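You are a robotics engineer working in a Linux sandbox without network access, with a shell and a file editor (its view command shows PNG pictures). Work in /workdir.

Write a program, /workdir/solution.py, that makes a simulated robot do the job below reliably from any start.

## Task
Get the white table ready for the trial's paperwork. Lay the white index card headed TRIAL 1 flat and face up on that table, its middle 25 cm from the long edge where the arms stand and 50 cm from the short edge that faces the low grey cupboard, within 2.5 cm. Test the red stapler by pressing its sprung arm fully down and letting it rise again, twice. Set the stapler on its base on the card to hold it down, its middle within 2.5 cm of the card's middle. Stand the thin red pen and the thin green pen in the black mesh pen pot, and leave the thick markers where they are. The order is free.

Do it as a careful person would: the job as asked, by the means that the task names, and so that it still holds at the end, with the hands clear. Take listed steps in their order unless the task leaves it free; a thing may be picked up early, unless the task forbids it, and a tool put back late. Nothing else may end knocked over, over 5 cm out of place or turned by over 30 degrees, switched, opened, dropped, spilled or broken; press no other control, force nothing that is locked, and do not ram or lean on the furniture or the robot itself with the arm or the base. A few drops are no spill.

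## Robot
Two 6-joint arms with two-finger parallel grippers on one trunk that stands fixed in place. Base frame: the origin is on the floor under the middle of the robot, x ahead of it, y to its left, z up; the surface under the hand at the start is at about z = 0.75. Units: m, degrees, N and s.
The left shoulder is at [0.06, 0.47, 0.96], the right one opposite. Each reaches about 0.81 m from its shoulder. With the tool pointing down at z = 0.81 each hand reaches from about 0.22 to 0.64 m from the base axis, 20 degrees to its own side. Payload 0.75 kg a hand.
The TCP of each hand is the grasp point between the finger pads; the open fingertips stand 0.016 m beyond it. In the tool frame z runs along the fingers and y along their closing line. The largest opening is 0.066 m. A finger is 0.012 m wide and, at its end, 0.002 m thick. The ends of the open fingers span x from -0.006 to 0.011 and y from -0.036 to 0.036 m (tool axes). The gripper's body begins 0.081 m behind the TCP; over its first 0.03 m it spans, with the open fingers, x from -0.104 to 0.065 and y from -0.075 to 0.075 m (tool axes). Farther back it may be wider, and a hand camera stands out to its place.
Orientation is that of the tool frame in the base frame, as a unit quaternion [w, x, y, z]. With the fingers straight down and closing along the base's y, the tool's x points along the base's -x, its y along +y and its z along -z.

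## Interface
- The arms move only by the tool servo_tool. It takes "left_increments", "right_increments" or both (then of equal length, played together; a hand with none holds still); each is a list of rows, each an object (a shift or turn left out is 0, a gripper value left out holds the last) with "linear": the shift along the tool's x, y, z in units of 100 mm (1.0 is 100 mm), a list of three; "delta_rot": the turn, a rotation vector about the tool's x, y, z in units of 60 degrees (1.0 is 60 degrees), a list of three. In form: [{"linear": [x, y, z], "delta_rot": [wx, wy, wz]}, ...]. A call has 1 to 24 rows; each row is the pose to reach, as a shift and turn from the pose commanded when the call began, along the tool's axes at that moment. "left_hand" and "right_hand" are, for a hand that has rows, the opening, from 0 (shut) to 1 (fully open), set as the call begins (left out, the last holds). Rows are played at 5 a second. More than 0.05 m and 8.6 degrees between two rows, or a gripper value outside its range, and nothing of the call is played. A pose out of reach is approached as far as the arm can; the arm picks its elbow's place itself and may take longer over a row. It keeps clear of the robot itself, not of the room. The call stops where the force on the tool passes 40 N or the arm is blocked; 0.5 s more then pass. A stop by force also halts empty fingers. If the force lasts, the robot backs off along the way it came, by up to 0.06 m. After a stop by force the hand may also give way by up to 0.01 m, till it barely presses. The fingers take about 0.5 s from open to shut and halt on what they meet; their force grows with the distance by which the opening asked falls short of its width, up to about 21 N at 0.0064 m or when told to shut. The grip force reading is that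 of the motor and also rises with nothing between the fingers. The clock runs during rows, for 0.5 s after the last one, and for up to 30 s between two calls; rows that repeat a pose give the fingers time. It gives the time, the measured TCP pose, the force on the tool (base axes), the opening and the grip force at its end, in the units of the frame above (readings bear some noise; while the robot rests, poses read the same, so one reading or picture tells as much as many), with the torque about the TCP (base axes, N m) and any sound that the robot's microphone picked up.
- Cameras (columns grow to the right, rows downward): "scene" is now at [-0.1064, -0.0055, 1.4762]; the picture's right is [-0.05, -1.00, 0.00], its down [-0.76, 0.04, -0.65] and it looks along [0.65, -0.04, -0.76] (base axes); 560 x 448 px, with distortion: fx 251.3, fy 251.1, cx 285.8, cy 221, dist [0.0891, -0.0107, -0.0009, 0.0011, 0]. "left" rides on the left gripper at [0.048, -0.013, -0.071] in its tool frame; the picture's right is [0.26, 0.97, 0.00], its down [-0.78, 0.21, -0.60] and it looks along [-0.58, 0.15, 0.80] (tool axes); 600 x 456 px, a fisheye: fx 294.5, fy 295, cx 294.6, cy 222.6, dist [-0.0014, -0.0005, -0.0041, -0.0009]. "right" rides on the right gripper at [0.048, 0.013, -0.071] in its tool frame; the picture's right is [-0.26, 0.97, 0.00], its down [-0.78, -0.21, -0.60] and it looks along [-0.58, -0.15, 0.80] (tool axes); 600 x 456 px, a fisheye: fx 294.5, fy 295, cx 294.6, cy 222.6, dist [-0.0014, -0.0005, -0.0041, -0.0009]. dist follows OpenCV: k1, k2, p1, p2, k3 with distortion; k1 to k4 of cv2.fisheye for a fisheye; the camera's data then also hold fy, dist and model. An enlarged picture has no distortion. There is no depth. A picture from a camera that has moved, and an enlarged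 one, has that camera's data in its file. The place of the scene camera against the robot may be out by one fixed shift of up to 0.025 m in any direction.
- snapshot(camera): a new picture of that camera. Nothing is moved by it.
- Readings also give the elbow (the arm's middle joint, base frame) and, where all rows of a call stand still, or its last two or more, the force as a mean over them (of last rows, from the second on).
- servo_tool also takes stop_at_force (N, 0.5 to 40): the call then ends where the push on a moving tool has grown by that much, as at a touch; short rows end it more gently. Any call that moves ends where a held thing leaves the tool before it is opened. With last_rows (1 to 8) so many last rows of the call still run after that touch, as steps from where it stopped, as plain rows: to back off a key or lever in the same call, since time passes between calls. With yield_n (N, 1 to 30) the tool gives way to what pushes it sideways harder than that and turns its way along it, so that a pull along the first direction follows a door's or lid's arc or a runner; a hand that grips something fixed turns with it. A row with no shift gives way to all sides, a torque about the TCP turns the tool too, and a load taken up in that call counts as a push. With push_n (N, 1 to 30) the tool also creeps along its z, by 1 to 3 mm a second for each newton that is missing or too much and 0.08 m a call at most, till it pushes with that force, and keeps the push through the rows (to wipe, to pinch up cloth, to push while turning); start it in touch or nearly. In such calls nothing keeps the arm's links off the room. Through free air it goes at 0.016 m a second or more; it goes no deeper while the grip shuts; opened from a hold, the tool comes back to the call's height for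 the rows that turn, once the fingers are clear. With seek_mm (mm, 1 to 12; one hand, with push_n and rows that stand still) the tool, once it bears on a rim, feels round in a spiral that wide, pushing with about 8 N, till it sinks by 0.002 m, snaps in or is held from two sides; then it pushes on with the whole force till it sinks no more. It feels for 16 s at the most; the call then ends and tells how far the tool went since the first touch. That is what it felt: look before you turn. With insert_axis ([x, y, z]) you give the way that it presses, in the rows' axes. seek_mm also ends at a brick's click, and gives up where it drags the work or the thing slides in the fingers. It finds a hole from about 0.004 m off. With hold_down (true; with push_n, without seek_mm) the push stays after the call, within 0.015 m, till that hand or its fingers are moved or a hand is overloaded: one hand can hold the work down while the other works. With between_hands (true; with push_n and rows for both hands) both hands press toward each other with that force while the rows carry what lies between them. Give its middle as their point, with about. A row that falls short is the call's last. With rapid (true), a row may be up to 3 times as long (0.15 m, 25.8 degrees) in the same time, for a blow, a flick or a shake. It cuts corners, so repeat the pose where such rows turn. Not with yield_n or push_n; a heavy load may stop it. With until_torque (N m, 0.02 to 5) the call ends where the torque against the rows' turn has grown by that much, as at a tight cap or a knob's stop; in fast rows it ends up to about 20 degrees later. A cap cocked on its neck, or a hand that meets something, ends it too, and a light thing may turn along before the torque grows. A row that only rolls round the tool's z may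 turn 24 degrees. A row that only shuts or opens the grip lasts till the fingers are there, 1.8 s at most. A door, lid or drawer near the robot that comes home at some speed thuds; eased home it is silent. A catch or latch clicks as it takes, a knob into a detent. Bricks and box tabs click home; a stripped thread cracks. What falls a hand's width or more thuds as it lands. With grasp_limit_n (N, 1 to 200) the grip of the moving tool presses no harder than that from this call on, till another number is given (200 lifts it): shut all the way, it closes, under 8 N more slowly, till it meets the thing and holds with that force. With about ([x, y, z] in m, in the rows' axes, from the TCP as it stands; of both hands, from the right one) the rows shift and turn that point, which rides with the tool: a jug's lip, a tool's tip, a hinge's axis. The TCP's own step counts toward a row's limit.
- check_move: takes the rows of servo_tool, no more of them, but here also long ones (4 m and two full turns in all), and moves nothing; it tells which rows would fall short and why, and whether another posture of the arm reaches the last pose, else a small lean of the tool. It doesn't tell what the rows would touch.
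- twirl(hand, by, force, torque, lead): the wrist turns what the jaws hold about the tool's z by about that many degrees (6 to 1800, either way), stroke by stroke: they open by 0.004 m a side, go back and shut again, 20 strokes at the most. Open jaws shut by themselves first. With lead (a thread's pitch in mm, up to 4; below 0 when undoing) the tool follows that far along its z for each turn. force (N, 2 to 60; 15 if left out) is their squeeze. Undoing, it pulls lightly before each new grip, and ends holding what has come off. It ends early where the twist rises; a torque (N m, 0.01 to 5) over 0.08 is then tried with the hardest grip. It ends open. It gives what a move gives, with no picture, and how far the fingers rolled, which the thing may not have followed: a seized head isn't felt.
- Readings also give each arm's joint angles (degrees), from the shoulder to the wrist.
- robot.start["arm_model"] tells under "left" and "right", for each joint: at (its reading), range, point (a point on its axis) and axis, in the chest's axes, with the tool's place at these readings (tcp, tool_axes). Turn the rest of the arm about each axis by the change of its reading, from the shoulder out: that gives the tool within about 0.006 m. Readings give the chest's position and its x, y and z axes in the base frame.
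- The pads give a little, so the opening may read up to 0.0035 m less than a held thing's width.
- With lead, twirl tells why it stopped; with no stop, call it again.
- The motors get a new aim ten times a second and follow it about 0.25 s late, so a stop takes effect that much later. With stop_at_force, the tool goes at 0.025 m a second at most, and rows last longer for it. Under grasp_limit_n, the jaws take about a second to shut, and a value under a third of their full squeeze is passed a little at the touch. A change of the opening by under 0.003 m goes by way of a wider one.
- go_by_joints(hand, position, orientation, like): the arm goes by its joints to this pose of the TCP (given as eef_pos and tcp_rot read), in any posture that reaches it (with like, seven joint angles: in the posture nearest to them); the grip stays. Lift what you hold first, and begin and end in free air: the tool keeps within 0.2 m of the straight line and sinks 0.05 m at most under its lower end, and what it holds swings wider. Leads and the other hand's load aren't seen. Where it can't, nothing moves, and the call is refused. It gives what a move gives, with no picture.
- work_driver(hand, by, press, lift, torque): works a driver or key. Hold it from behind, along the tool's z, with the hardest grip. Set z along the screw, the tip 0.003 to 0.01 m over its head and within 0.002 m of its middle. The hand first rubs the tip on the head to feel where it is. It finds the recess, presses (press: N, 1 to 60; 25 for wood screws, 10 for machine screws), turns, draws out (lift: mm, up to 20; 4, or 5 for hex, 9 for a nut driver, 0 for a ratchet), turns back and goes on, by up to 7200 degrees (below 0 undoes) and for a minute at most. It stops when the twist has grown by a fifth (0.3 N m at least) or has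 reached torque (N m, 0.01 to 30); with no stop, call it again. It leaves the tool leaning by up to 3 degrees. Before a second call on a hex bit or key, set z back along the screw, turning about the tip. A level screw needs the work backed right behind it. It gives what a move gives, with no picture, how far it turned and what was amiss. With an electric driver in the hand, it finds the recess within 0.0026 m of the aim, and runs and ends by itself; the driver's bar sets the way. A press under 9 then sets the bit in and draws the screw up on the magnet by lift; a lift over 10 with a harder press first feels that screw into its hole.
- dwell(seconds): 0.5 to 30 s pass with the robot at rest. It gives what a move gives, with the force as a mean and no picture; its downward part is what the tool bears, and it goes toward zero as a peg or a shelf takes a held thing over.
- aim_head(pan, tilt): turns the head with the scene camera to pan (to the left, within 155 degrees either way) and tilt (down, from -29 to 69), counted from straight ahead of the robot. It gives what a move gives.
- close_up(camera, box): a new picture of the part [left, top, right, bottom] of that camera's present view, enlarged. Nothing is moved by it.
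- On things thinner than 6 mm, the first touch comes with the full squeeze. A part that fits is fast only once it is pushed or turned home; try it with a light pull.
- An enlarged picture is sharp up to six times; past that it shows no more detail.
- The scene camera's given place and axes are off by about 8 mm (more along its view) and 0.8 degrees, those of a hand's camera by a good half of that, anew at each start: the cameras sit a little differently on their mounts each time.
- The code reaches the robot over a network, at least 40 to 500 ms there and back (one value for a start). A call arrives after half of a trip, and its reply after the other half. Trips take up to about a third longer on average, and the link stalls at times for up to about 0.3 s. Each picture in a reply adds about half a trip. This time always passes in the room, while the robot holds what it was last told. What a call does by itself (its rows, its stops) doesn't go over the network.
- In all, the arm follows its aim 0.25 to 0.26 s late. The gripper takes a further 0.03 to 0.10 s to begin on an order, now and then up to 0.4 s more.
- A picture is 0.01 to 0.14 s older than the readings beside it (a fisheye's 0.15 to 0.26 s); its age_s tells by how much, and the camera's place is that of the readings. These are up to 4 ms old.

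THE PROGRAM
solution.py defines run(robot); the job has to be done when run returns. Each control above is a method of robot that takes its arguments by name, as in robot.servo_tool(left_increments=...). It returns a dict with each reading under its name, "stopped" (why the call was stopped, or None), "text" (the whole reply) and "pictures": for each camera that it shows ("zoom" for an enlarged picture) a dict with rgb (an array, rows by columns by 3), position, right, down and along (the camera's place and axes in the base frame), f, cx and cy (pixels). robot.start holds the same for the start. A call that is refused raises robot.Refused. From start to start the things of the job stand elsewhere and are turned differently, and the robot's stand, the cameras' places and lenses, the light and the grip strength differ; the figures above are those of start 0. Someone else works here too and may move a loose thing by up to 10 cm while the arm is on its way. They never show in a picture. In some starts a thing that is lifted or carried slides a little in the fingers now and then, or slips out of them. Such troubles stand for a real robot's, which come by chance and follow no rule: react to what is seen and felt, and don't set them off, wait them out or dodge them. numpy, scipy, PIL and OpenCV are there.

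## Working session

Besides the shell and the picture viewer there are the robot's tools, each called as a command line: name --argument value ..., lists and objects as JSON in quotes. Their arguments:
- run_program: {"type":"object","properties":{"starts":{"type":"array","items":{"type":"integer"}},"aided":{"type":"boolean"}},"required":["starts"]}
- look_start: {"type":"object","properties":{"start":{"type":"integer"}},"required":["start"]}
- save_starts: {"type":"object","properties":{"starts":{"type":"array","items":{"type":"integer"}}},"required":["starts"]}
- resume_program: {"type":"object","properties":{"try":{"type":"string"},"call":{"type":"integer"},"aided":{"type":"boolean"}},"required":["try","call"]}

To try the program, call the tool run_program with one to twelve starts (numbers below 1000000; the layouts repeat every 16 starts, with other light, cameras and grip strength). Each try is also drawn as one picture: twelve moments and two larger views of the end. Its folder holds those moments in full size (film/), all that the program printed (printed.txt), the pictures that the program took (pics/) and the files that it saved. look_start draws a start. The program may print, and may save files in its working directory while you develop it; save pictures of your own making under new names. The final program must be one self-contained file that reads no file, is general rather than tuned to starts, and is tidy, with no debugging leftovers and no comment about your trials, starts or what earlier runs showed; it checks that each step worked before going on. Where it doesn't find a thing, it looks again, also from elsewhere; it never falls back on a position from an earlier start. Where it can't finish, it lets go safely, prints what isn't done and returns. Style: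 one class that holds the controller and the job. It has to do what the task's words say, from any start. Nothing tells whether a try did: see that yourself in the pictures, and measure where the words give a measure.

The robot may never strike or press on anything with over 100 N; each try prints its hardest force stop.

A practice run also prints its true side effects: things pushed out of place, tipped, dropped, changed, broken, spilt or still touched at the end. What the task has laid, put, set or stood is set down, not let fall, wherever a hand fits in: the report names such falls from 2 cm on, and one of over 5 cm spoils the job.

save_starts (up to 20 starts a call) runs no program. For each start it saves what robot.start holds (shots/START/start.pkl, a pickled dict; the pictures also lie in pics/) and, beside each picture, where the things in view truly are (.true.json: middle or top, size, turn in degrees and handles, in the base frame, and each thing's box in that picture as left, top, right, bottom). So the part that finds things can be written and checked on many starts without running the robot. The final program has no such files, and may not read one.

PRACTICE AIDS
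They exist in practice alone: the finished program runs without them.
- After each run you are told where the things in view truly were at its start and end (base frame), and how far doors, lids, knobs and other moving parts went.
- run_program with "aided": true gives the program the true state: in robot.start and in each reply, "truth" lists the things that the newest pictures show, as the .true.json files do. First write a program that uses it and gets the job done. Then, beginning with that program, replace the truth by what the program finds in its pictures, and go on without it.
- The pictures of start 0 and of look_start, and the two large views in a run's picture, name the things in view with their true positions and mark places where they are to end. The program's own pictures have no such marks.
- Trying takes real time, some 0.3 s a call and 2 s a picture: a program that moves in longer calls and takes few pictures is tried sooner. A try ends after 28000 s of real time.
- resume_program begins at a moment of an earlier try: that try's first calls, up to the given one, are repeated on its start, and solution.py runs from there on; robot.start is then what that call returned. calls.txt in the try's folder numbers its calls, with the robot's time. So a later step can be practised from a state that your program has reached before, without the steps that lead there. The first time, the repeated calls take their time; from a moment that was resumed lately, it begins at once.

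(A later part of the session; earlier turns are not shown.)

```bash
cd /workdir && cat src/d_cal.py
```

```text
    # ------------------------------------------------------------------ calibration and survey

    def calibrate(self):
        """Fits the cameras to the fingertips and finds the card's place from the table's edges."""
        self.swing("right", PARKED)
        self.swing("left", LEANING_FORWARD)
        self.aim_head(65, 42)
        side_pictures = [self.overview, self.zoom_area((0.0, 0.35, 0.3, 1.3))]
        self.swing("left", PARKED)
        self.aim_head(0, 52)
        table_picture = self.zoom_area((0.2, 1.2, -0.62, 0.3))
        sightings = []
        for hand in HANDS:
            sightings += self.show_fingertips(hand)
            self.grip(hand, FULL_OPENING)
            pictures = [self.robot.start["pictures"][hand], self.snapshot(hand)]
            self.swing(hand, PARKED)
            self.fit_hand_camera(hand, pictures + [self.snapshot(hand)])
        self.fit_head_and_arms(sightings, table_picture)
        self.locate_goal(table_picture, side_pictures)

    def show_fingertips(self, hand):
        """Shows the shut fingers to the head camera in many postures, against the bare table."""
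        self.grip(hand, 0.0)
        backdrop, sightings = self.view(self.overview, "scene"), []
        bare = cv2.distanceTransform((backdrop.rgb.max(-1) > 0.6).astype(np.uint8), cv2.DIST_L2, 3)
        for x, y, yaw, lean in SHOWING_POSES:
            spots = grid(x + np.array([0, -0.03, 0.03]), SIDE[hand] * (y + np.array([0, -0.03, 0.03, -0.07, 0.07, -0.11])),
                         [TRAVEL_Z - 0.02 + 0.0012 * lean])
            spot = spots[np.minimum(map_coordinates(bare, project(backdrop, spots).T[::-1], order=0), 14).argmax()]
            along = tool_axes(SIDE[hand] * yaw, lean)[:, 2]
            across = np.cross(spot - backdrop.eye, along)
            across /= np.linalg.norm(across)
            _, joints = self.strain(hand, [tips_at(spot, np.c_[np.cross(across, along), across, along])])
            if joints is None:
                continue
            self.swing(hand, joints)
            self.reading = self.robot.dwell(seconds=0.5)
            place, axes = self.read_pose(hand)
            view = self.view(self.zoom(place + grid((-0.1, 0.1), (-0.1, 0.1), [0]) @ backdrop.axes.T), "scene")
            pixel = self.find_shut_tips(view, place, axes)
            if pixel is not None:
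                sightings.append(Record(hand=hand, view=view, pixel=pixel, read=(place, axes), joints=self.read_joints(hand)))
        return sightings

    def front_and_short_edge(self, picture):
        chart = self.chart([picture], "scene", (0.1, 1.0, -0.72, 0.4))
        edges = self.find_edge(chart, 0, (-0.4, 0.35)), self.find_edge(chart, 1, (0.27, 0.85))
        if None in edges:
            raise RuntimeError("the table's edges are not in view")
        return edges

    def fit_head_and_arms(self, sightings, table_picture):
        """The errors of head camera and arms, from the fingertips and the table's square corner."""
        plain = self.view(table_picture, "scene")
        ends = [edge.at + heading(edge.yaw) * way for edge in self.front_and_short_edge(table_picture)
                for way in (-0.25, 0.25)]
        rays = (ends - plain.eye) @ plain.axes
        spread = np.r_[np.repeat([0.014, 0.009], 3), np.tile([1, 0.8, 0.8, 3, 2, 3, 0.007, 0.005, 0.003], 2)]

        def misfits(guess):
            camera, *arms = np.split(guess * spread, [6, 15])
            tilt, errors, rows = Rotation.from_rotvec(camera[3:]).as_matrix(), dict(zip(HANDS, arms)), list(guess)
            for seen in sightings:
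                place, axes = true_pose(seen.hand, seen.read, seen.joints, errors[seen.hand])
                local = (place + axes @ TIP_CORNER - seen.view.eye - camera[:3]) @ seen.view.axes @ tilt
                rows += list((local[:2] - local[2] * (seen.pixel - seen.view.centre) / seen.view.focal) / 0.0012)
            for hand in HANDS:  # with the fingers down, the readings are good to some millimetres
                read = pose_of(hand, REACHING_DOWN)
                rows += list((true_pose(hand, read, REACHING_DOWN, errors[hand])[0] - read[0]) / [0.005, 0.005, 0.003])
            sights = rays @ (plain.axes @ tilt).T
            a, b, c, d = sights / -sights[:, 2:]
            return rows + [wrapped(bearing(b - a) - bearing(d - c) - 90) / 0.1]

        fit = least_squares(misfits, np.zeros(len(spread)), loss="soft_l1", f_scale=2).x
        fit = least_squares(misfits, fit, loss="cauchy", f_scale=3)
        self.residuals = fit.fun[24:]
        self.camera_error["scene"], *arms = np.split(fit.x * spread, [6, 15])
        self.arm_error = dict(zip(HANDS, arms))

    def fit_hand_camera(self, hand, pictures):
        """The camera's shift on its mount, from the open fingertips: what is dark in all pictures."""
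        views = [self.view(picture, hand) for picture in pictures]
        dark = np.all([blurred(view.rgb, 1).max(-1) < 0.6 for view in views], axis=0)
        pixels = np.argwhere(morph(dark, cv2.MORPH_OPEN, 3))[:, ::-1]
        view, (place, axes) = views[-1], self.pose(hand)
        sides = np.array([[0, 1, 0], [0, -1, 0]])
        tips = place + (TIP_CORNER + (FULL_OPENING / 2 + 0.001) * sides) @ axes.T
        roots = tips + (0.006 * sides - [0, 0, 0.03]) @ axes.T
        seen = []
        for tip, root in zip(project(view, tips), project(view, roots)):
            near = pixels[apart(pixels, tip) < 65]
            if len(near) == 0:
                return
            ahead = near @ (tip - root) / apart(tip, root)
            seen.append(near[ahead > ahead.max() - 1.5].mean(0))
        fit = least_squares(lambda shift: np.r_[(project(view, tips - view.axes @ shift) - seen).ravel() / 3,
                                                shift / 0.007], np.zeros(3))
        if fit.cost < 10:
            self.camera_error[hand][:3] = fit.x

    def locate_goal(self, table_picture, side_pictures):
        """The deck may cover the long edge in front, so that is taken from beside the robot."""
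        front, short = self.front_and_short_edge(table_picture)
        chart = self.chart(side_pictures, "scene", (0.0, 0.4, -0.1, 1.15))
        front_again, long = self.find_edge(chart, 0, (0.0, 0.5)), self.find_edge(chart, 0, (0.65, 1.1))
        if None in (front_again, long):
            raise RuntimeError("the table's long edge is not in view")
        across = heading(front_again.yaw - 90)
        if (front_again.at - long.at) @ across > 0.008:  # the line in front is the deck's edge, higher up
            for edge, eye in ((front, self.view(table_picture, "scene").eye), (front_again, chart.eye)):
                edge.at = edge.at + (eye - edge.at) * (DECK_Z - TABLE_Z) / (eye[2] - TABLE_Z)
        covered = (front_again.at - long.at) @ across
        inward, leftward = heading(short.yaw), heading(short.yaw + 90)
        corner = short.at + inward * ((front.at - short.at) @ inward - covered)
        self.goal = corner + FROM_LONG_EDGE * inward + FROM_SHORT_EDGE * leftward
        self.far_x = self.goal[0] - FROM_LONG_EDGE + FREE_DEPTH

    def find(self, name, chart):
        if name in PEN_COLOURS:
            return self.find_pen(chart, name)
        return {"pot": self.find_pot, "stapler": self.find_stapler, "card": self.find_card}[name](chart)

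    def survey(self):
        """Charts the table with both arms out of the way."""
        for hand in HANDS:
            self.park(hand)
        self.overview = self.snapshot("scene")
        tiles = [self.zoom_area((0.19, 0.75, *span)) for span in ((-0.5, -0.05), (0.15, 0.62), (-0.18, 0.28))]
        self.table = self.chart([self.overview, *tiles], "scene", WORK_AREA)
        for name in ("pot", "stapler", "card", *PEN_COLOURS):
            self.things[name] = self.find(name, self.table)
        pot, self.standing = self.things["pot"], {}
        self.put_in = {colour for colour in self.put_in if self.things[colour] is None}
        if self.put_in and pot is not None:
            view = self.view(self.zoom(pot.at + POT_WITH_PENS), "scene")
            for colour in self.put_in:
                pen = self.find_standing_pen(view, colour, pot)
                if pen is not None:
                    self.standing[colour] = pen

    def locate(self, name):
        """A thing as last surveyed; if the head didn't see it, the hand cameras look for it from above."""
        for (x, y), hand in product(((0.27, 0.05), (0.27, 0.3), (0.48, 0.35), (0.42, 0.15)), HANDS):
            if self.things[name] is None:
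                place = np.array([x, y * SIDE[hand], TRAVEL_Z + 0.03])
                self.grip(hand, FULL_OPENING)
                self.travel(hand, postures(hand, (place, tool_axes(bearing(place - SHOULDER[hand]), -18)))[0])
                self.reading = self.robot.dwell(seconds=0.5)
                self.things[name] = self.find(name, self.hand_chart(hand, place, 0.3))
                self.park(hand)
        if self.things[name] is None:
            raise LookupError(f"the {NAMES[name]} is nowhere to be seen")
        return self.things[name]

    def glance(self, name, near):
        """Looks for a thing with the head camera around a place."""
        area = (near[0] - 0.17, near[0] + 0.26, near[1] - 0.2, near[1] + 0.22)
        return self.find(name, self.chart([self.zoom_area(area)], "scene", area))

    def confirm(self, hand, name):
        """Looks at a thing again from close by, since it may have been moved in the meantime."""
        thing = self.things[name]
        seen, slack = self.glance(name, thing.at), 0.007
        if seen is None or seen.score < 0.85 * thing.score:
            seen, slack = self.find(name, self.hand_chart(hand, thing.at)) or seen, 0.015
        if name in self.doubted and apart(self.doubted.pop(name), thing.at) < 0.005:
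            seen, slack = seen or thing, 0.03  # the last doubt came from a poor view
        ends = grid((-0.04, 0.04), [0], [0])
        if seen is None or apart(placed(seen, ends), placed(thing, ends)).max() > slack:
            self.doubted[name] = thing.at
            raise RuntimeError(f"the {NAMES[name]} is not seen where it was")
```

```bash
cd /workdir && cat src/e_plan.py src/f_job.py
```

```text
    # ------------------------------------------------------------------ planning

    @staticmethod
    def hand_shape(opening):
        """Points on the fingers and on the rest of the hand, in the tool frame."""
        fingers = [(x, side * (opening / 2 + y), FINGERTIP[2] - 0.064 * share)
                   for share in np.linspace(0, 1, 4) for x in (-0.015 * share, 0.01 + 0.02 * share)
                   for y in (0, 0.003 + 0.03 * share) for side in (-1, 1)]
        rail = grid((-0.035, 0, 0.035), np.linspace(-0.075, 0.075, 7), (-0.081, -0.11))
        block = grid(np.linspace(-0.104, 0.065, 8), (-0.035, 0, 0.035), (-0.081, -0.12))
        wrist = grid((-0.04, 0.04), (-0.04, 0.04), (-0.16, -0.2, -0.24))
        return np.vstack([fingers, rail, block, wrist, HAND_CAMERA + [0.01, 0, 0.01]])

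    def room(self, without=None):
        """A test whether points are clear of the deck and of all that stands on the table.

        A point can only be inside a thing if the chart shows a thing both behind it and below it.
        """
        chart, pot = self.table, self.things.get("pot")
        solid = chart.solid.copy()
        solid[:int(cells_of(chart, [DECK_X + 0.012, 0, DECK_Z])[0])] = False
        if without is not None:
            solid &= ~morph(self.outline(cells_of(chart, without), solid.shape), cv2.MORPH_DILATE, 25)
        solid = morph(solid, cv2.MORPH_DILATE, 17)

        def is_clear(points):
            points = points.reshape(-1, 3)
            low = points[points[:, 2] < CLUTTER_Z]
            feet = low * [1, 1, 0] + TABLE_Z * UP
            blocked = [points[:, 0] > self.far_x, (low[:, 0] < DECK_X + 0.01) & (low[:, 2] < DECK_Z + 0.012),
                       sample(chart, solid, low) * sample(chart, solid, feet) > 0.5]
            if pot is not None:
                margin = 0.04 if self.potted else 0.012
                blocked.append((apart(points, pot.at) < POT_RADIUS + min(margin, 0.025))
                               & (points[:, 2] < TABLE_Z + POT_HEIGHT + margin))
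            return not any(hits.any() for hits in blocked)
        return is_clear

    @staticmethod
    def swept(shape, poses, step=0.02):
        path = poses[:1]
        for pose in poses[1:]:
            path += between(path[-1], pose, step, 15)
        return np.array([place + shape @ axes.T for place, axes in path])

    @staticmethod
    def strain(hand, poses):
        """How awkward it is for the arm to follow the poses, and the posture to begin in."""
        reach = max(np.linalg.norm(wrist_of(hand, pose)) for pose in poses)
        best = np.inf, None
        if reach > WRIST_REACH:
            return best
        for track in np.stack([postures(hand, pose) for pose in poses], axis=1):
            spare = np.minimum(track - JOINT_RANGE[0], JOINT_RANGE[1] - track).min()
            straightness = abs(track[:, 4]).min()
            if spare > 0 and straightness > 10 and abs(np.diff(track, axis=0)).max(initial=0) < 120:
                cost = ((max(reach - 0.54, 0) / 0.03) ** 2 + (max(20 - spare, 0) / 20) ** 2
                        + (max(25 - straightness, 0) / 12) ** 2 + abs(track[0, [3, 5]]).sum() / 200
                        + np.ptp(track[:, 3]) / 60)
                best = min(best, (cost, track[0]), key=lambda pair: pair[0])
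        return best

    @staticmethod
    def above(hand, pose, height=TRAVEL_Z):
        """The pose raised to travel height and drawn in as far as the arm needs."""
        pose = at_height(pose[0], max(height, pose[0][2])), pose[1]
        wrist = wrist_of(hand, pose)
        excess = np.hypot(*wrist[:2]) - np.sqrt(max(0.56 ** 2 - wrist[2] ** 2, 0))
        return shifted(pose, -max(excess, 0) * heading(bearing(wrist)))

    @staticmethod
    def look_out(pose, spot, height=0.07):
        """A pose above the given one from which the hand camera sees a spot past the fingertips."""
        place, axes = shifted(pose, height * UP)
        eye, sight = place + axes @ HAND_CAMERA, axes @ about_y(-22) @ UP
        hit = eye + sight * (eye[2] - spot[2]) / max(-sight[2], 0.7)
        return place + at_height(spot - hit, 0), axes

    def cheapest(self, plans, is_clear):
        """The plan with the least cost and strain whose hand and load keep clear."""
        best = None
        for plan in sorted(plans, key=lambda plan: plan.cost):
            if best is not None and plan.cost >= best.cost:
                break
            poses = [self.above(plan.hand, plan.poses[0]), *plan.poses]
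            strain, plan.joints = self.strain(plan.hand, poses)
            plan.cost += strain
            if plan.cost < (best.cost if best else np.inf):
                shape = self.hand_shape(plan.opening)
                points = self.swept(shape, poses)
                if points[:, shape[:, 2] < -0.055, 2].min() > TABLE_Z + 0.015 and is_clear(points):
                    best = plan
        return best

    def travel(self, hand, joints, load=np.zeros((0, 3))):
        """Swings to a posture; where the direct way isn't clear, with the arm drawn in."""
        start, shape = self.joints(hand), np.vstack([self.hand_shape(self.opening(hand)), load])
        is_clear = self.room()
        for share in (0.0, 0.25, 0.5, 1.0):
            middle = (start + joints) / 2
            middle[1:3] += share * (PARKED - middle)[1:3]
            way = np.vstack([np.linspace(start, middle, 8)[1:], np.linspace(middle, joints, 8)[:-1]])
            poses = [shifted(pose_of(hand, posture), -0.02 * UP) for posture in way]
            if is_clear(self.swept(shape, poses, 0.04)):
                break
        if share > 0:
            self.swing(hand, middle)
        try:
            self.swing(hand, joints)
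        except self.robot.Refused:
            for posture in np.linspace(self.joints(hand), joints, 5)[1:]:
                self.swing(hand, posture)

    def rise(self, hand, height=TRAVEL_Z):
        pose = self.pose(hand)
        if pose[0][2] < height - 0.02:
            self.move(hand, [self.above(hand, pose, height)], 0.03)

    def park(self, hand):
        if abs(self.joints(hand) - PARKED).max() > 6:
            self.rise(hand)
            self.travel(hand, PARKED)

    # ------------------------------------------------------------------ the pens

    @staticmethod
    def pen_shape():
        return grid(np.linspace(-PEN_LENGTH / 2, PEN_LENGTH / 2, 9), [0], [PEN_RADIUS])

    def plan_insertion(self, hand, pitch, way, pot):
        """How to stand a pen in the pot that was gripped with this pitch, its foot lying ahead or behind."""
        foot = FINGERTIP + tool_axes(0, pitch).T @ heading(0) * way * (PEN_LENGTH / 2 + PEN_GRIP)
        plans = []
        for yaw, tilt in product(range(0, 360, 15), (0, 8, 16)):
            axes = tool_axes(yaw, pitch - way * (90 - tilt))
            spot = pot.at + POT_FLOOR * UP + heading(yaw) * way * np.tan(np.radians(tilt)) * POT_HEIGHT / 2
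            down = spot - axes @ foot, axes
            plans.append(Record(hand=hand, poses=[shifted(down, (POT_HEIGHT + 0.06) * UP), down], foot=foot,
                                opening=2 * PEN_RADIUS, cost=(tilt / 12) ** 2))
        things, self.things = self.things, {}
        is_clear = self.room(pot.at + grid((-0.05, 0.05), (-0.05, 0.05), (0, 0.14)))
        self.things = things
        return self.cheapest(plans, is_clear)

    def plan_pen(self, pen, insertions, is_clear):
        plans = []
        for (hand, pitch, way), insertion in insertions.items():
            for end, skew, roll in product((0, 180), (0, -12, 12, -25, 25), (0, -8, 8)):
                spot = pen.at - PEN_GRIP * heading(pen.yaw + end) + 0.003 * UP
                grasp = tips_at(spot, tool_axes(pen.yaw + end + skew + 90 * (1 - way), pitch, roll))
                plans.append(Record(hand=hand, poses=[self.look_out(grasp, pen.at), shifted(grasp, 0.04 * UP), grasp],
                                    opening=0.036, pitch=pitch, way=way,
                                    cost=insertion.cost + (skew / 12) ** 2 + (roll / 5) ** 2))
        return self.cheapest(plans, is_clear)

    def approach(self, plan, name):
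        self.travel(plan.hand, plan.joints)
        self.move(plan.hand, plan.poses[:1], 0.03, FULL_OPENING)
        self.confirm(plan.hand, name)

    def pick_pen(self, plan, colour):
        hand, grasp = plan.hand, plan.poses[2]
        self.approach(plan, colour)
        self.move(hand, plan.poses[1:2], opening=plan.opening)
        self.move(hand, [shifted(grasp, 0.02 * UP)], 0.01)
        if not self.feel_down(hand, TABLE_Z - 0.015):
            raise RuntimeError("the table was not felt")
        self.grip(hand, 0.0)
        if not 0.004 < self.opening(hand) < 0.016:
            raise RuntimeError(f"the {colour} pen was missed")
        self.held = Record(hand=hand, plan=plan, rest=self.pose(hand), width=self.opening(hand))

    def check_hold(self):
        if self.opening(self.held.hand) < self.held.width / 2:
            self.held = None
            raise RuntimeError("it slipped out of the fingers")

    def pot_pen(self, colour):
        pen, pot = self.things[colour], self.things["pot"]
        insertions = {(hand, way * lean, way): self.plan_insertion(hand, way * lean, way, pot)
                      for hand in HANDS for way, lean in ((1, 42), (1, 30), (1, 15), (-1, 30), (-1, 15), (-1, 0))}
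        insertions = {key: plan for key, plan in insertions.items() if plan is not None}
        is_clear = self.room(placed(pen, self.pen_shape()))
        plan = self.plan_pen(pen, insertions, is_clear)
        if plan is None:
            self.relay_pen(colour, insertions, is_clear)
            return
        hand, insertion = plan.hand, insertions[plan.hand, plan.pitch, plan.way]
        self.pick_pen(plan, colour)
        self.move(hand, [plan.poses[1], self.above(hand, plan.poses[0])])
        self.check_hold()
        self.travel(hand, insertion.joints, np.linspace(FINGERTIP, insertion.foot, 6))
        over, down = insertion.poses
        self.move(hand, [shifted(over, -0.02 * UP)], 0.01)
        self.check_hold()
        self.confirm(hand, "pot")
        self.zoom(pot.at + grid((-0.1, 0.1), (-0.1, 0.1), (0, 0.28)))
        self.move(hand, [shifted(down, 0.08 * UP)], 0.01)
        self.zoom(pot.at + grid((-0.1, 0.1), (-0.1, 0.1), (0, 0.2)))
        self.move(hand, [shifted(down, 0.025 * UP)], 0.01)
        self.feel_down(hand, (down[0] + down[1] @ FINGERTIP)[2] - 0.012)
        self.zoom(pot.at + grid((-0.1, 0.1), (-0.1, 0.1), (0, 0.2)))
        self.grip(hand, 0.03)
        self.held = None
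        self.potted.add(colour)
        place, axes = self.pose(hand)
        back = place - 0.035 * axes[:, 2], axes
        self.move(hand, [back, self.above(hand, back, 1.0)], 0.015)
        self.snapshot(hand)

    def relay_pen(self, colour, insertions, is_clear):
        """Lays a pen down where, and turned so that, it can be taken to the pot."""
        pen = self.things[colour]
        targets = [Record(at=at, yaw=yaw) for at in grid(np.arange(0.29, 0.52, 0.04), np.arange(-0.14, 0.35, 0.04), [TABLE_Z])
                   for yaw in range(0, 180, 30)]
        targets.sort(key=lambda spot: apart(spot.at, pen.at) + abs(wrapped(2 * (spot.yaw - pen.yaw))) / 3000)
        card = self.things["card"]
        for target in targets:
            outline = placed(target, grid(np.linspace(-0.085, 0.085, 9), (-0.02, 0, 0.02), [PEN_RADIUS]))
            if not is_clear(outline) or outline[:, 0].min() < 0.22 or (card and self.covers(card, outline)):
                continue
            if min(apart(target.at, SHOULDER[hand]) for hand, _, _ in insertions) > 0.58:
                continue
            onward = self.plan_pen(target, insertions, is_clear)
            if onward is None or onward.cost > min(plan.cost for plan in insertions.values()) + 1.5:
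                continue
            plan = self.plan_carry(pen, target, self.pen_shape(), [(x, 0, 0.003) for x in (0, -0.03, 0.03)], 0.036, is_clear)
            if plan is not None:
                self.pick_pen(plan, colour)
                self.carry(plan)
                return
        raise RuntimeError(f"no way was found to bring the {colour} pen to the pot")

    @staticmethod
    def covers(card, points, margin=0.0):
        local = (points - card.at) @ about_z(card.yaw)
        return (abs(local[:, :2]) < np.array(CARD_SIZE) / 2 + margin).all(1).any()

    def plan_carry(self, thing, target, shape, grips, opening, is_clear):
        """Takes a long thing across its width and carries it level, as low as the way allows."""
        plans = []
        swing = wrapped(2 * (target.yaw - thing.yaw)) / 2
        for height in (0.02, 0.075, 0.16):
            ends = [(thing.at + height * UP, about_z(thing.yaw)), (target.at + height * UP, about_z(thing.yaw + swing))]
            if not is_clear(self.swept(shape, ends)):
                continue
            for hand, grip, end, pitch, roll in product(HANDS, grips, (0, 180), (0, 12, 22, 32, -12, -22), (0, -8, 8)):
                axes = tool_axes(end, pitch, roll)
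                up, over = (tips_at(at + turned @ grip, turned @ axes) for at, turned in ends)
                grasp, down = shifted(up, -height * UP), shifted(over, -height * UP)
                plans.append(Record(hand=hand, opening=opening,
                                    poses=[self.look_out(grasp, thing.at + grip[2] * UP), shifted(grasp, 0.05 * UP), grasp, up, over, down],
                                    cost=20 * height + abs(grip[0]) / 0.03 + (pitch / 30) ** 2 + (roll / 5) ** 2))
        return self.cheapest(plans, is_clear)

    def carry(self, plan):
        hand, (grasp, up, over, down) = plan.hand, plan.poses[2:]
        offset = self.held.rest[0] - grasp[0]
        self.move(hand, [shifted(up, offset)], 0.01)
        self.move(hand, [shifted(up, offset)], 0.01)
        self.check_hold()
        self.move(hand, [shifted(over, offset[2] * UP)], 0.015)
        self.check_hold()
        self.set_down(hand, shifted(down, offset[2] * UP), plan.opening)

    def set_down(self, hand, pose, opening):
        self.move(hand, [shifted(pose, 0.012 * UP)], 0.01)
        self.feel_down(hand, (pose[0] + pose[1] @ FINGERTIP)[2] + 0.002)
        self.grip(hand, opening)
        self.held = None
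        self.move(hand, [shifted(self.pose(hand), 0.06 * UP)], 0.015)

    # ------------------------------------------------------------------ the stapler and the card

    def press_stapler(self):
        stapler = self.things["stapler"]
        thumb = placed(stapler, STAPLER_THUMB)
        plans = []
        for hand, yaw, pitch in product(HANDS, range(0, 360, 15), (0, 10, 18, 26, 34)):
            top = tips_at(thumb, tool_axes(stapler.yaw + yaw, pitch))
            plans.append(Record(hand=hand, opening=0.01, cost=(pitch / 20) ** 2 + abs(wrapped(2 * yaw)) / 180,
                                poses=[self.look_out(top, stapler.at + 0.04 * UP, 0.05), shifted(top, 0.03 * UP),
                                       shifted(top, -STAPLER_STROKE * UP)]))
        plan = self.cheapest(plans, self.room(placed(stapler, np.vstack([STAPLER_ARM, STAPLER_BASE]))))
        if plan is None:
            raise RuntimeError("the stapler is out of reach")
        hand, bottom = plan.hand, thumb[2] - STAPLER_STROKE
        self.approach(plan, "stapler")
        while self.presses < 2:
            self.move(hand, plan.poses[1:2], opening=plan.opening)
            self.move(hand, [shifted(plan.poses[1], -0.018 * UP)], 0.01)
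            if not self.feel_down(hand, bottom - 0.014, 0.008, 5.0) or self.tips(hand)[2] > bottom + 0.014:
                raise RuntimeError("the stapler's arm was not felt to reach its stop")
            self.presses += 1
            self.move(hand, [shifted(plan.poses[1], 0.02 * UP)], 0.01)

    def place_stapler(self, targets):
        stapler = self.things["stapler"]
        shape = np.vstack([STAPLER_ARM, STAPLER_BASE])
        is_clear = self.room(placed(stapler, shape))
        plans = [self.plan_carry(stapler, target, shape, [(0, 0, 0.016)], FULL_OPENING, is_clear) for target in targets]
        plan = min(filter(None, plans), key=lambda plan: plan.cost, default=None)
        if plan is None:
            raise RuntimeError("no way was found to carry the stapler")
        hand = plan.hand
        self.approach(plan, "stapler")
        self.move(hand, plan.poses[1:2])
        self.move(hand, plan.poses[2:3], 0.01)
        self.grip(hand, 0.0)
        if not 0.02 < self.opening(hand) < 0.045:
            raise RuntimeError("the stapler was missed")
        self.held = Record(hand=hand, plan=plan, rest=self.pose(hand), width=self.opening(hand))
        self.carry(plan)

    def slide_card(self):
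        card, is_clear = self.things["card"], self.room()
        plans = []
        for share in (1, 0.6, 0.3):
            shift = share * (self.goal - card.at)
            for hand, yaw, pitch, x in product(HANDS, range(0, 360, 15), (0, 12, 22, 32), (0, 0.02, -0.02)):
                axes, spot = tool_axes(yaw, pitch), placed(card, (x, 0, 0.003))
                if not all(self.covers(card, spot + side * 0.022 * axes[None, :, 1], -0.012) for side in (-1, 1)):
                    continue
                touch = tips_at(spot, axes)
                plans.append(Record(hand=hand, opening=0.04, cost=10 * (1 - share) + (pitch / 30) ** 2 + abs(x) / 0.02,
                                    poses=[self.look_out(touch, card.at), shifted(touch, 0.04 * UP), touch, shifted(touch, shift)]))
        plan = self.cheapest(plans, is_clear)
        if plan is None:
            raise RuntimeError("no way was found to slide the card")
        hand, (touch, end) = plan.hand, plan.poses[2:]
        self.approach(plan, "card")
        self.move(hand, plan.poses[1:2], opening=plan.opening)
        self.move(hand, [shifted(touch, 0.02 * UP)], 0.01)
        if not self.feel_down(hand, TABLE_Z - 0.015):
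            raise RuntimeError("the card was not felt")
        trail, shift = self.trail(hand), end[0] - touch[0]
        count = int(np.linalg.norm(shift) / 0.04) + 1
        for _ in range(count):
            self.nudge(hand, shift / count + np.clip(self.trail(hand) - trail, -0.003, 0.003) * UP)
        self.snapshot(hand)
        self.move(hand, [shifted(self.pose(hand), 0.04 * UP)], 0.01)

    # ------------------------------------------------------------------ the job

    def next_step(self):
        for colour in PEN_COLOURS:
            if colour not in self.potted and self.tries.get(colour, 0) < 4:
                return colour, lambda: self.pot_pen(colour)
        if self.presses < 2 and self.tries.get("press", 0) < 3:
            return "press", self.press_stapler
        card = self.things["card"]
        if apart(card.at, self.goal) > (0.018 if self.tries.get("place") else 0.01) and self.tries.get("card", 0) < 4:
            return "card", self.slide_card
        if apart(card.at, self.things["stapler"].at) > 0.015 and self.tries.get("place", 0) < 3:
            return "place", lambda: self.place_stapler([Record(at=card.at, yaw=self.things["stapler"].yaw + swing) for swing in (0, 20, -20, 40, -40)])
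        return None, None

    def recover(self):
        if self.held is not None and self.opening(self.held.hand) > self.held.width / 2:
            hand, plan = self.held.hand, self.held.plan
            self.rise(hand, 1.03)
            self.travel(hand, plan.joints)
            self.move(hand, plan.poses[1:2])
            self.set_down(hand, self.held.rest, plan.opening)
        self.held = None

    def run(self):
        self.calibrate()
        self.tries = {}
        while True:
            self.survey()
            name, step = self.next_step()
            if step is None:
                break
            self.tries[name] = self.tries.get(name, 0) + 1
            try:
                step()
            except (RuntimeError, self.robot.Refused) as trouble:
                print(f"Trying again: {trouble}")
                self.recover()


def run(robot):
    TableSetter(robot).run()
```

```bash
cd /workdir && cat dev/debug.py dev/lib.py
```

```text
# ---------------------------------------------------------------- development logging
import sys, pickle, time, traceback
np.set_printoptions(precision=3, suppress=True, linewidth=220)
def _short(v):
    if isinstance(v, Record):
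        d = vars(v)
        if 'seen' in d or 'rgb' in d: return '<chart>'
        return '{' + ' '.join(f'{k}={_short(x)}' for k, x in d.items() if k not in ('poses', 'foot', 'plan')) + '}'
    if isinstance(v, float): return f'{v:.3f}'
    if isinstance(v, np.ndarray): return str(v) if v.size <= 8 else '<arr>'
    if isinstance(v, (list, tuple, dict)) or callable(v): return '..'
    return str(v)
class _Proxy:
    def __init__(s, robot, out):
        s.r, s.out, s.start, s.Refused, s.log, s.n, s.job, s.truth = robot, out, robot.start, robot.Refused, [('start', {}, robot.start, None)], 0, None, {}
        s.note_truth(robot.start)
    def note_truth(s, r):
        pens = [t for t in r.get('truth') or [] if t['name'] == 'pen']
        for t in r.get('truth') or []:
            n = {'pen pot': 'pot', 'trial card': 'card'}.get(t['name'], t['name'])
            if n == 'pen':
                if len(pens) == 2: n = 'red' if t is pens[0] else 'green'
                elif 'red' in s.truth and 'green' in s.truth: n = min(('red', 'green'), key=lambda c: np.linalg.norm(np.subtract(s.truth[c]['centre'], t['centre'])))
                else: n = 'red' if t['centre'][0] + t['centre'][1] > .4 else 'green'
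            old = s.truth.get(n)
            if n == 'stapler arm':
                if old is None or abs(old['now'] - t['now']) > .4: print('        ~ arm', t['now'], file=s.out); s.truth[n] = t
            elif n in ('red', 'green', 'pot', 'card', 'stapler'):
                if old is None or np.linalg.norm(np.subtract(old['centre'], t['centre'])) > .0015 or abs(old.get('tilt', 0) - t.get('tilt', 0)) > 1:
                    print('        ~', n, t['centre'], t.get('yaw'), 'tilt', t.get('tilt'), t.get('foot_top_z'), file=s.out); s.truth[n] = t
            else: s.truth[n] = t
    def __getattr__(s, name):
        def call(**k):
            try: r = getattr(s.r, name)(**k)
            except s.Refused as e:
                print('   REFUSED', name, e, file=s.out); raise
            s.n += 1; j = s.job
            s.log.append((name, {a: b for a, b in k.items() if 'incr' not in a}, r, dict(err={c: e.copy() for c, e in j.camera_error.items()}, twist=dict(j.twist), truth=dict(s.truth), stack=list(_stack))))
            h = k.get('hand') or ('left' if 'left_increments' in k else 'right' if 'right_increments' in k else None)
            if h:
                keep, j.reading = j.reading, r
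                heard = [l for l in r['text'].split('\n') if 'heard' in l or 'short' in l]
                print(f"   #{s.n} {r['time']:.0f}s {_stack[-1] if _stack else name} {h[0]} tips", (j.tips(h) * 1000).round(1), 'F', r[h + '_wrist_force'], 'w', r[h + '_grip_width'], 'q', j.joints(h).round().astype(int) if name != 'servo_tool' else '', r['stopped'] or '', *heard, file=s.out)
                j.reading = keep
            elif r.get('pictures'): print(f'   #{s.n} pic', *r['pictures'], file=s.out)
            s.note_truth(r)
            return r
        return call
_stack = []
def run(robot):
    out = open('out.txt', 'w'); proxy = _Proxy(robot, out); t0 = time.process_time()
    def trace(name, quiet=False):
        if not hasattr(TableSetter, name): return
        f = getattr(TableSetter, name)
        def g(self, *a, **k):
            if not quiet: print('>', name, *map(_short, a), file=out)
            _stack.append(name); t = time.process_time()
            try: r = f(self, *a, **k)
            except RuntimeError as e:
                print('!', name, e, file=out); raise
            finally: _stack.pop()
            if name == 'move': print('        move err', ((self.pose(a[0])[0] - a[1][-1][0]) * 1000).round(1), 'lag', self.lag[a[0]].ravel().round(1), file=out)
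            elif name == 'find':
                T = proxy.truth.get(a[0].split()[0])
                print('   find', a[0], _stack[-1], 'eye', a[1].eye[2].round(2), _short(r), '' if r is None or T is None else f"ERR {((r.at - T['centre'])[:2] * 1000).round(1)} {wrapped(r.yaw - (T.get('yaw') or 0)):.0f}", file=out)
            elif name == 'calibrate':
                T = proxy.truth.get('work table')
                print('   cal', {c: (e * 1000).round(1) for c, e in self.camera_error.items()}, self.twist, 'goal', self.goal, '' if T is None else f"GOALERR {((self.goal - T['top'])[:2] + [.01, .31]) * 1000}", file=out)
            elif not quiet and (r is not None or name.startswith('plan')): print('<', name, _short(r), f'{time.process_time() - t:.1f}s', file=out)
            return r
        setattr(TableSetter, name, g)
    for n in 'calibrate survey pot_pen relay_pen approach press_stapler place_stapler carry_stapler slide_card recover carry set_down feel_down search insert_pen clear_goal pen_in_hand pen_in_pot'.split(): trace(n)
    for n in 'move nudge grip swing find glance confirm'.split(): trace(n, True)
    job = TableSetter(proxy); proxy.job = job
    try: job.run()
    except Exception:
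        traceback.print_exc(file=out); print(traceback.format_exc()[-400:])
    finally:
        print('cpu', time.process_time() - t0, file=out); out.close(); pickle.dump(proxy.log, open('log.pkl', 'wb'))
import sys,pickle,time,glob
exec(''.join(open(f'/workdir/src/{n}.py').read() for n in 'a_head b_arm c_see d_cal e_plan f_job'.split()))
np.set_printoptions(precision=3,suppress=True,linewidth=200)
class Log:
    def __init__(s,d):
        s.log=pickle.load(open(f'/workdir/runs/{d}/log.pkl','rb')); s.d=d
    def at(s,n):
        j=TableSetter(Record(start=s.log[0][2]))
        for name,k,r,m in s.log[:n+1]:
            if 'left_eef_pos' in r: j.reading=r
        if m: j.camera_error=m['err']; j.twist=m['twist']; j.T=m['truth']; j.stack=m['stack']
        j.pic=list(r['pictures'].values())[0] if r.get('pictures') else None
        j.cam=k.get('camera')
        return j
    def pics(s,*within):
        return [n for n,(name,k,r,m) in enumerate(s.log) if m and r.get('pictures') and all(w in m['stack'] for w in within)]
def montage(ims,cols,w=560,h=450,name='/workdir/dev/a.png'):
    out=[]
    for im,label in ims:
        k=min(w/im.shape[1],h/im.shape[0]); im=cv2.resize(im,None,fx=k,fy=k,interpolation=cv2.INTER_AREA)
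        o=np.zeros((h,w,3),np.uint8); o[:im.shape[0],:im.shape[1]]=im[:h,:w]
        cv2.putText(o,str(label),(5,h-8),0,.5,(255,0,255),2); out.append(o)
    while len(out)%cols: out.append(out[0]*0)
    cv2.imwrite(name,np.vstack([np.hstack(out[i:i+cols]) for i in range(0,len(out),cols)])[...,::-1])
def mark(im,view,P,col=(0,255,255),r=3):
    for u in project(view,np.reshape(P,(-1,3))): cv2.circle(im,(int(u[0]),int(u[1])),r,col,-1)
```

```bash
cd /workdir && ls runs runs/007_start0 runs/007_start0/film && cat dev/tr.py && python3 dev/tr.py | head -60; nproc; free -g
```

```text
runs:
002_start2
003_start0
004_start2
004_start5
004_start9
005_start0
006_start0
006_start1
006_start10
006_start11
006_start12
006_start13
006_start2
006_start3
006_start4
006_start5
006_start8
006_start9
007_start0
007_start3
008_start0
008_start10
008_start2
008_start3

runs/007_start0:
calls.txt
film
film.png
log.pkl
out.txt
pics
printed.txt
solution.py

runs/007_start0/film:
00_0s.png
01_17s.png
02_40s.png
03_58s.png
04_79s.png
05_103s.png
06_128s.png
07_159s.png
08_194s.png
09_228s.png
10_274s.png
11_317s.png
import json,pickle,sys
for s in (map(int,sys.argv[1:]) if len(sys.argv)>1 else range(16)):
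    T={}
    for c in ('scene','left','right'):
        for t in json.load(open(f'shots/{s}/pics/000_{c}.true.json'))['things']:
            T[(t['name'],str(t.get('centre')))]=t
    d=pickle.load(open(f'shots/{s}/start.pkl','rb'))
    p=d['pictures']['scene']
    print(s,p['f'],end=' | ')
    for k,t in sorted(T.items()):
        if t['name']=='stapler arm': continue
        print(t['name'],t.get('centre',t.get('top'))[:2],t.get('yaw'),t.get('size') if t['name'] in('work table',) else '',end=' | ')
    print()
0 251.3 | pen [0.286, -0.001] -71.0  | pen [0.523, 0.147] -104.0  | pen pot [0.412, 0.42] 66.0  | stapler [0.516, -0.121] 0.0  | trial card [0.268, 0.23] 90.0  | work table [0.43, 0.31] 0.0 [0.5, 1.58] | 
1 213.9 | pen [0.32, 0.014] 60.0  | pen [0.61, 0.138] 127.0  | pen pot [0.612, 0.358] 31.0  | stapler [0.572, -0.077] 0.0  | trial card [0.271, 0.349] 90.0  | work table [0.48, 0.36] 0.0 [0.5, 1.58] | 
2 263.3 | block [0.543, 0.517] 0.0  | kitchen scale [0.53, -0.37] -90.0  | pen [0.302, -0.235] 56.0  | pen [0.461, 0.202] 26.0  | pen pot [0.42, 0.368] 148.0  | stapler [0.529, -0.043] 0.0  | trial card [0.3, 0.178] 90.0  | work table [0.38, 0.31] 0.0 [0.5, 1.58] | 
3 263.4 | pen [0.293, -0.284] -128.0  | pen [0.396, 0.205] 128.0  | pen pot [0.572, 0.154] 61.0  | stapler [0.502, -0.214] 0.0  | trial card [0.28, 0.14] 90.0  | work table [0.43, 0.31] 0.0 [0.5, 1.58] | 
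4 248.3 | kitchen scale [0.58, -0.37] -90.0  | kitchen scale tare button [0.494, -0.425] None  | pen [0.357, -0.154] 54.0  | pen [0.526, 0.249] -175.0  | pen pot [0.56, 0.154] -1.0  | stapler [0.504, -0.095] 0.0  | trial card [0.237, 0.07] 90.0  | work table [0.43, 0.31] 0.0 [0.5, 1.58] | 
5 202.1 | pen [0.233, -0.117] 79.0  | pen [0.616, 0.185] 156.0  | pen pot [0.619, 0.292] 134.0  | stapler [0.63, -0.137] 0.0  | trial card [0.334, 0.101] 90.0  | work table [0.43, 0.31] 0.0 [0.5, 1.58] | 
6 205.6 | kitchen scale tare button [0.494, -0.425] None  | pen [0.306, -0.019] 64.0  | pen [0.566, 0.124] 108.0  | pen pot [0.581, 0.403] 116.0  | stapler [0.456, -0.145] 0.0  | trial card [0.259, 0.16] 90.0  | work table [0.43, 0.31] 0.0 [0.5, 1.58] | 
7 209.5 | block [0.569, 0.485] 0.0  | pen [0.281, -0.258] 32.0  | pen [0.4, 0.25] -46.0  | pen pot [0.401, 0.385] 17.0  | stapler [0.432, -0.112] 0.0  | trial card [0.26, 0.218] 90.0  | work table [0.48, 0.31] 0.0 [0.5, 1.58] | 
8 283.4 | block [0.543, 0.391] 0.0  | pen [0.37, -0.148] -104.0  | pen [0.549, 0.09] -84.0  | pen pot [0.466, 0.242] -3.0  | stapler [0.519, -0.216] 0.0  | trial card [0.372, 0.067] 90.0  | work table [0.38, 0.31] 0.0 [0.5, 1.58] | 
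9 242.3 | kitchen scale tare button [0.544, -0.375] None  | pen [0.27, -0.131] -74.0  | pen [0.433, 0.192] 21.0  | pen pot [0.614, 0.314] 65.0  | stapler [0.543, -0.079] 0.0  | trial card [0.383, 0.019] 90.0  | work table [0.48, 0.36] 0.0 [0.5, 1.58] | 
10 262.7 | pen [0.292, -0.289] 128.0  | pen [0.351, 0.143] 149.0  | pen pot [0.548, 0.244] 77.0  | stapler [0.42, -0.179] 0.0  | trial card [0.215, 0.154] 90.0  | work table [0.43, 0.26] 0.0 [0.5, 1.58] | 
11 236.0 | pen [0.275, -0.316] 170.0  | pen [0.508, 0.167] 162.0  | pen pot [0.579, 0.288] -70.0  | stapler [0.588, -0.173] 0.0  | trial card [0.212, 0.135] 90.0  | work table [0.43, 0.31] 0.0 [0.5, 1.58] | 
12 274.0 | pen [0.355, -0.197] 81.0  | pen [0.591, 0.176] -151.0  | pen pot [0.523, 0.454] -20.0  | stapler [0.491, -0.197] 0.0  | trial card [0.248, 0.136] 90.0  | work table [0.48, 0.31] 0.0 [0.5, 1.58] | 
13 258.0 | block [0.593, 0.405] 0.0  | pen [0.33, -0.238] 41.0  | pen [0.53, -0.047] -99.0  | pen pot [0.601, 0.156] 56.0  | stapler [0.491, -0.156] 0.0  | trial card [0.35, 0.075] 90.0  | work table [0.43, 0.26] 0.0 [0.5, 1.58] | 
14 251.7 | pen [0.292, -0.085] 132.0  | pen [0.611, 0.202] -47.0  | pen pot [0.567, 0.379] 124.0  | stapler [0.47, -0.15] 0.0  | trial card [0.437, 0.144] 90.0  | work table [0.48, 0.31] 0.0 [0.5, 1.58] | 
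15 244.0 | pen [0.345, -0.094] -155.0  | pen [0.43, 0.229] -19.0  | pen pot [0.59, 0.357] 153.0  | stapler [0.512, -0.17] 0.0  | trial card [0.275, 0.191] 90.0  | work table [0.48, 0.36] 0.0 [0.5, 1.58] | 
2
               total        used        free      shared  buff/cache   available
Mem:               3           0           3           0           0           3
Swap:              0           0           0
```

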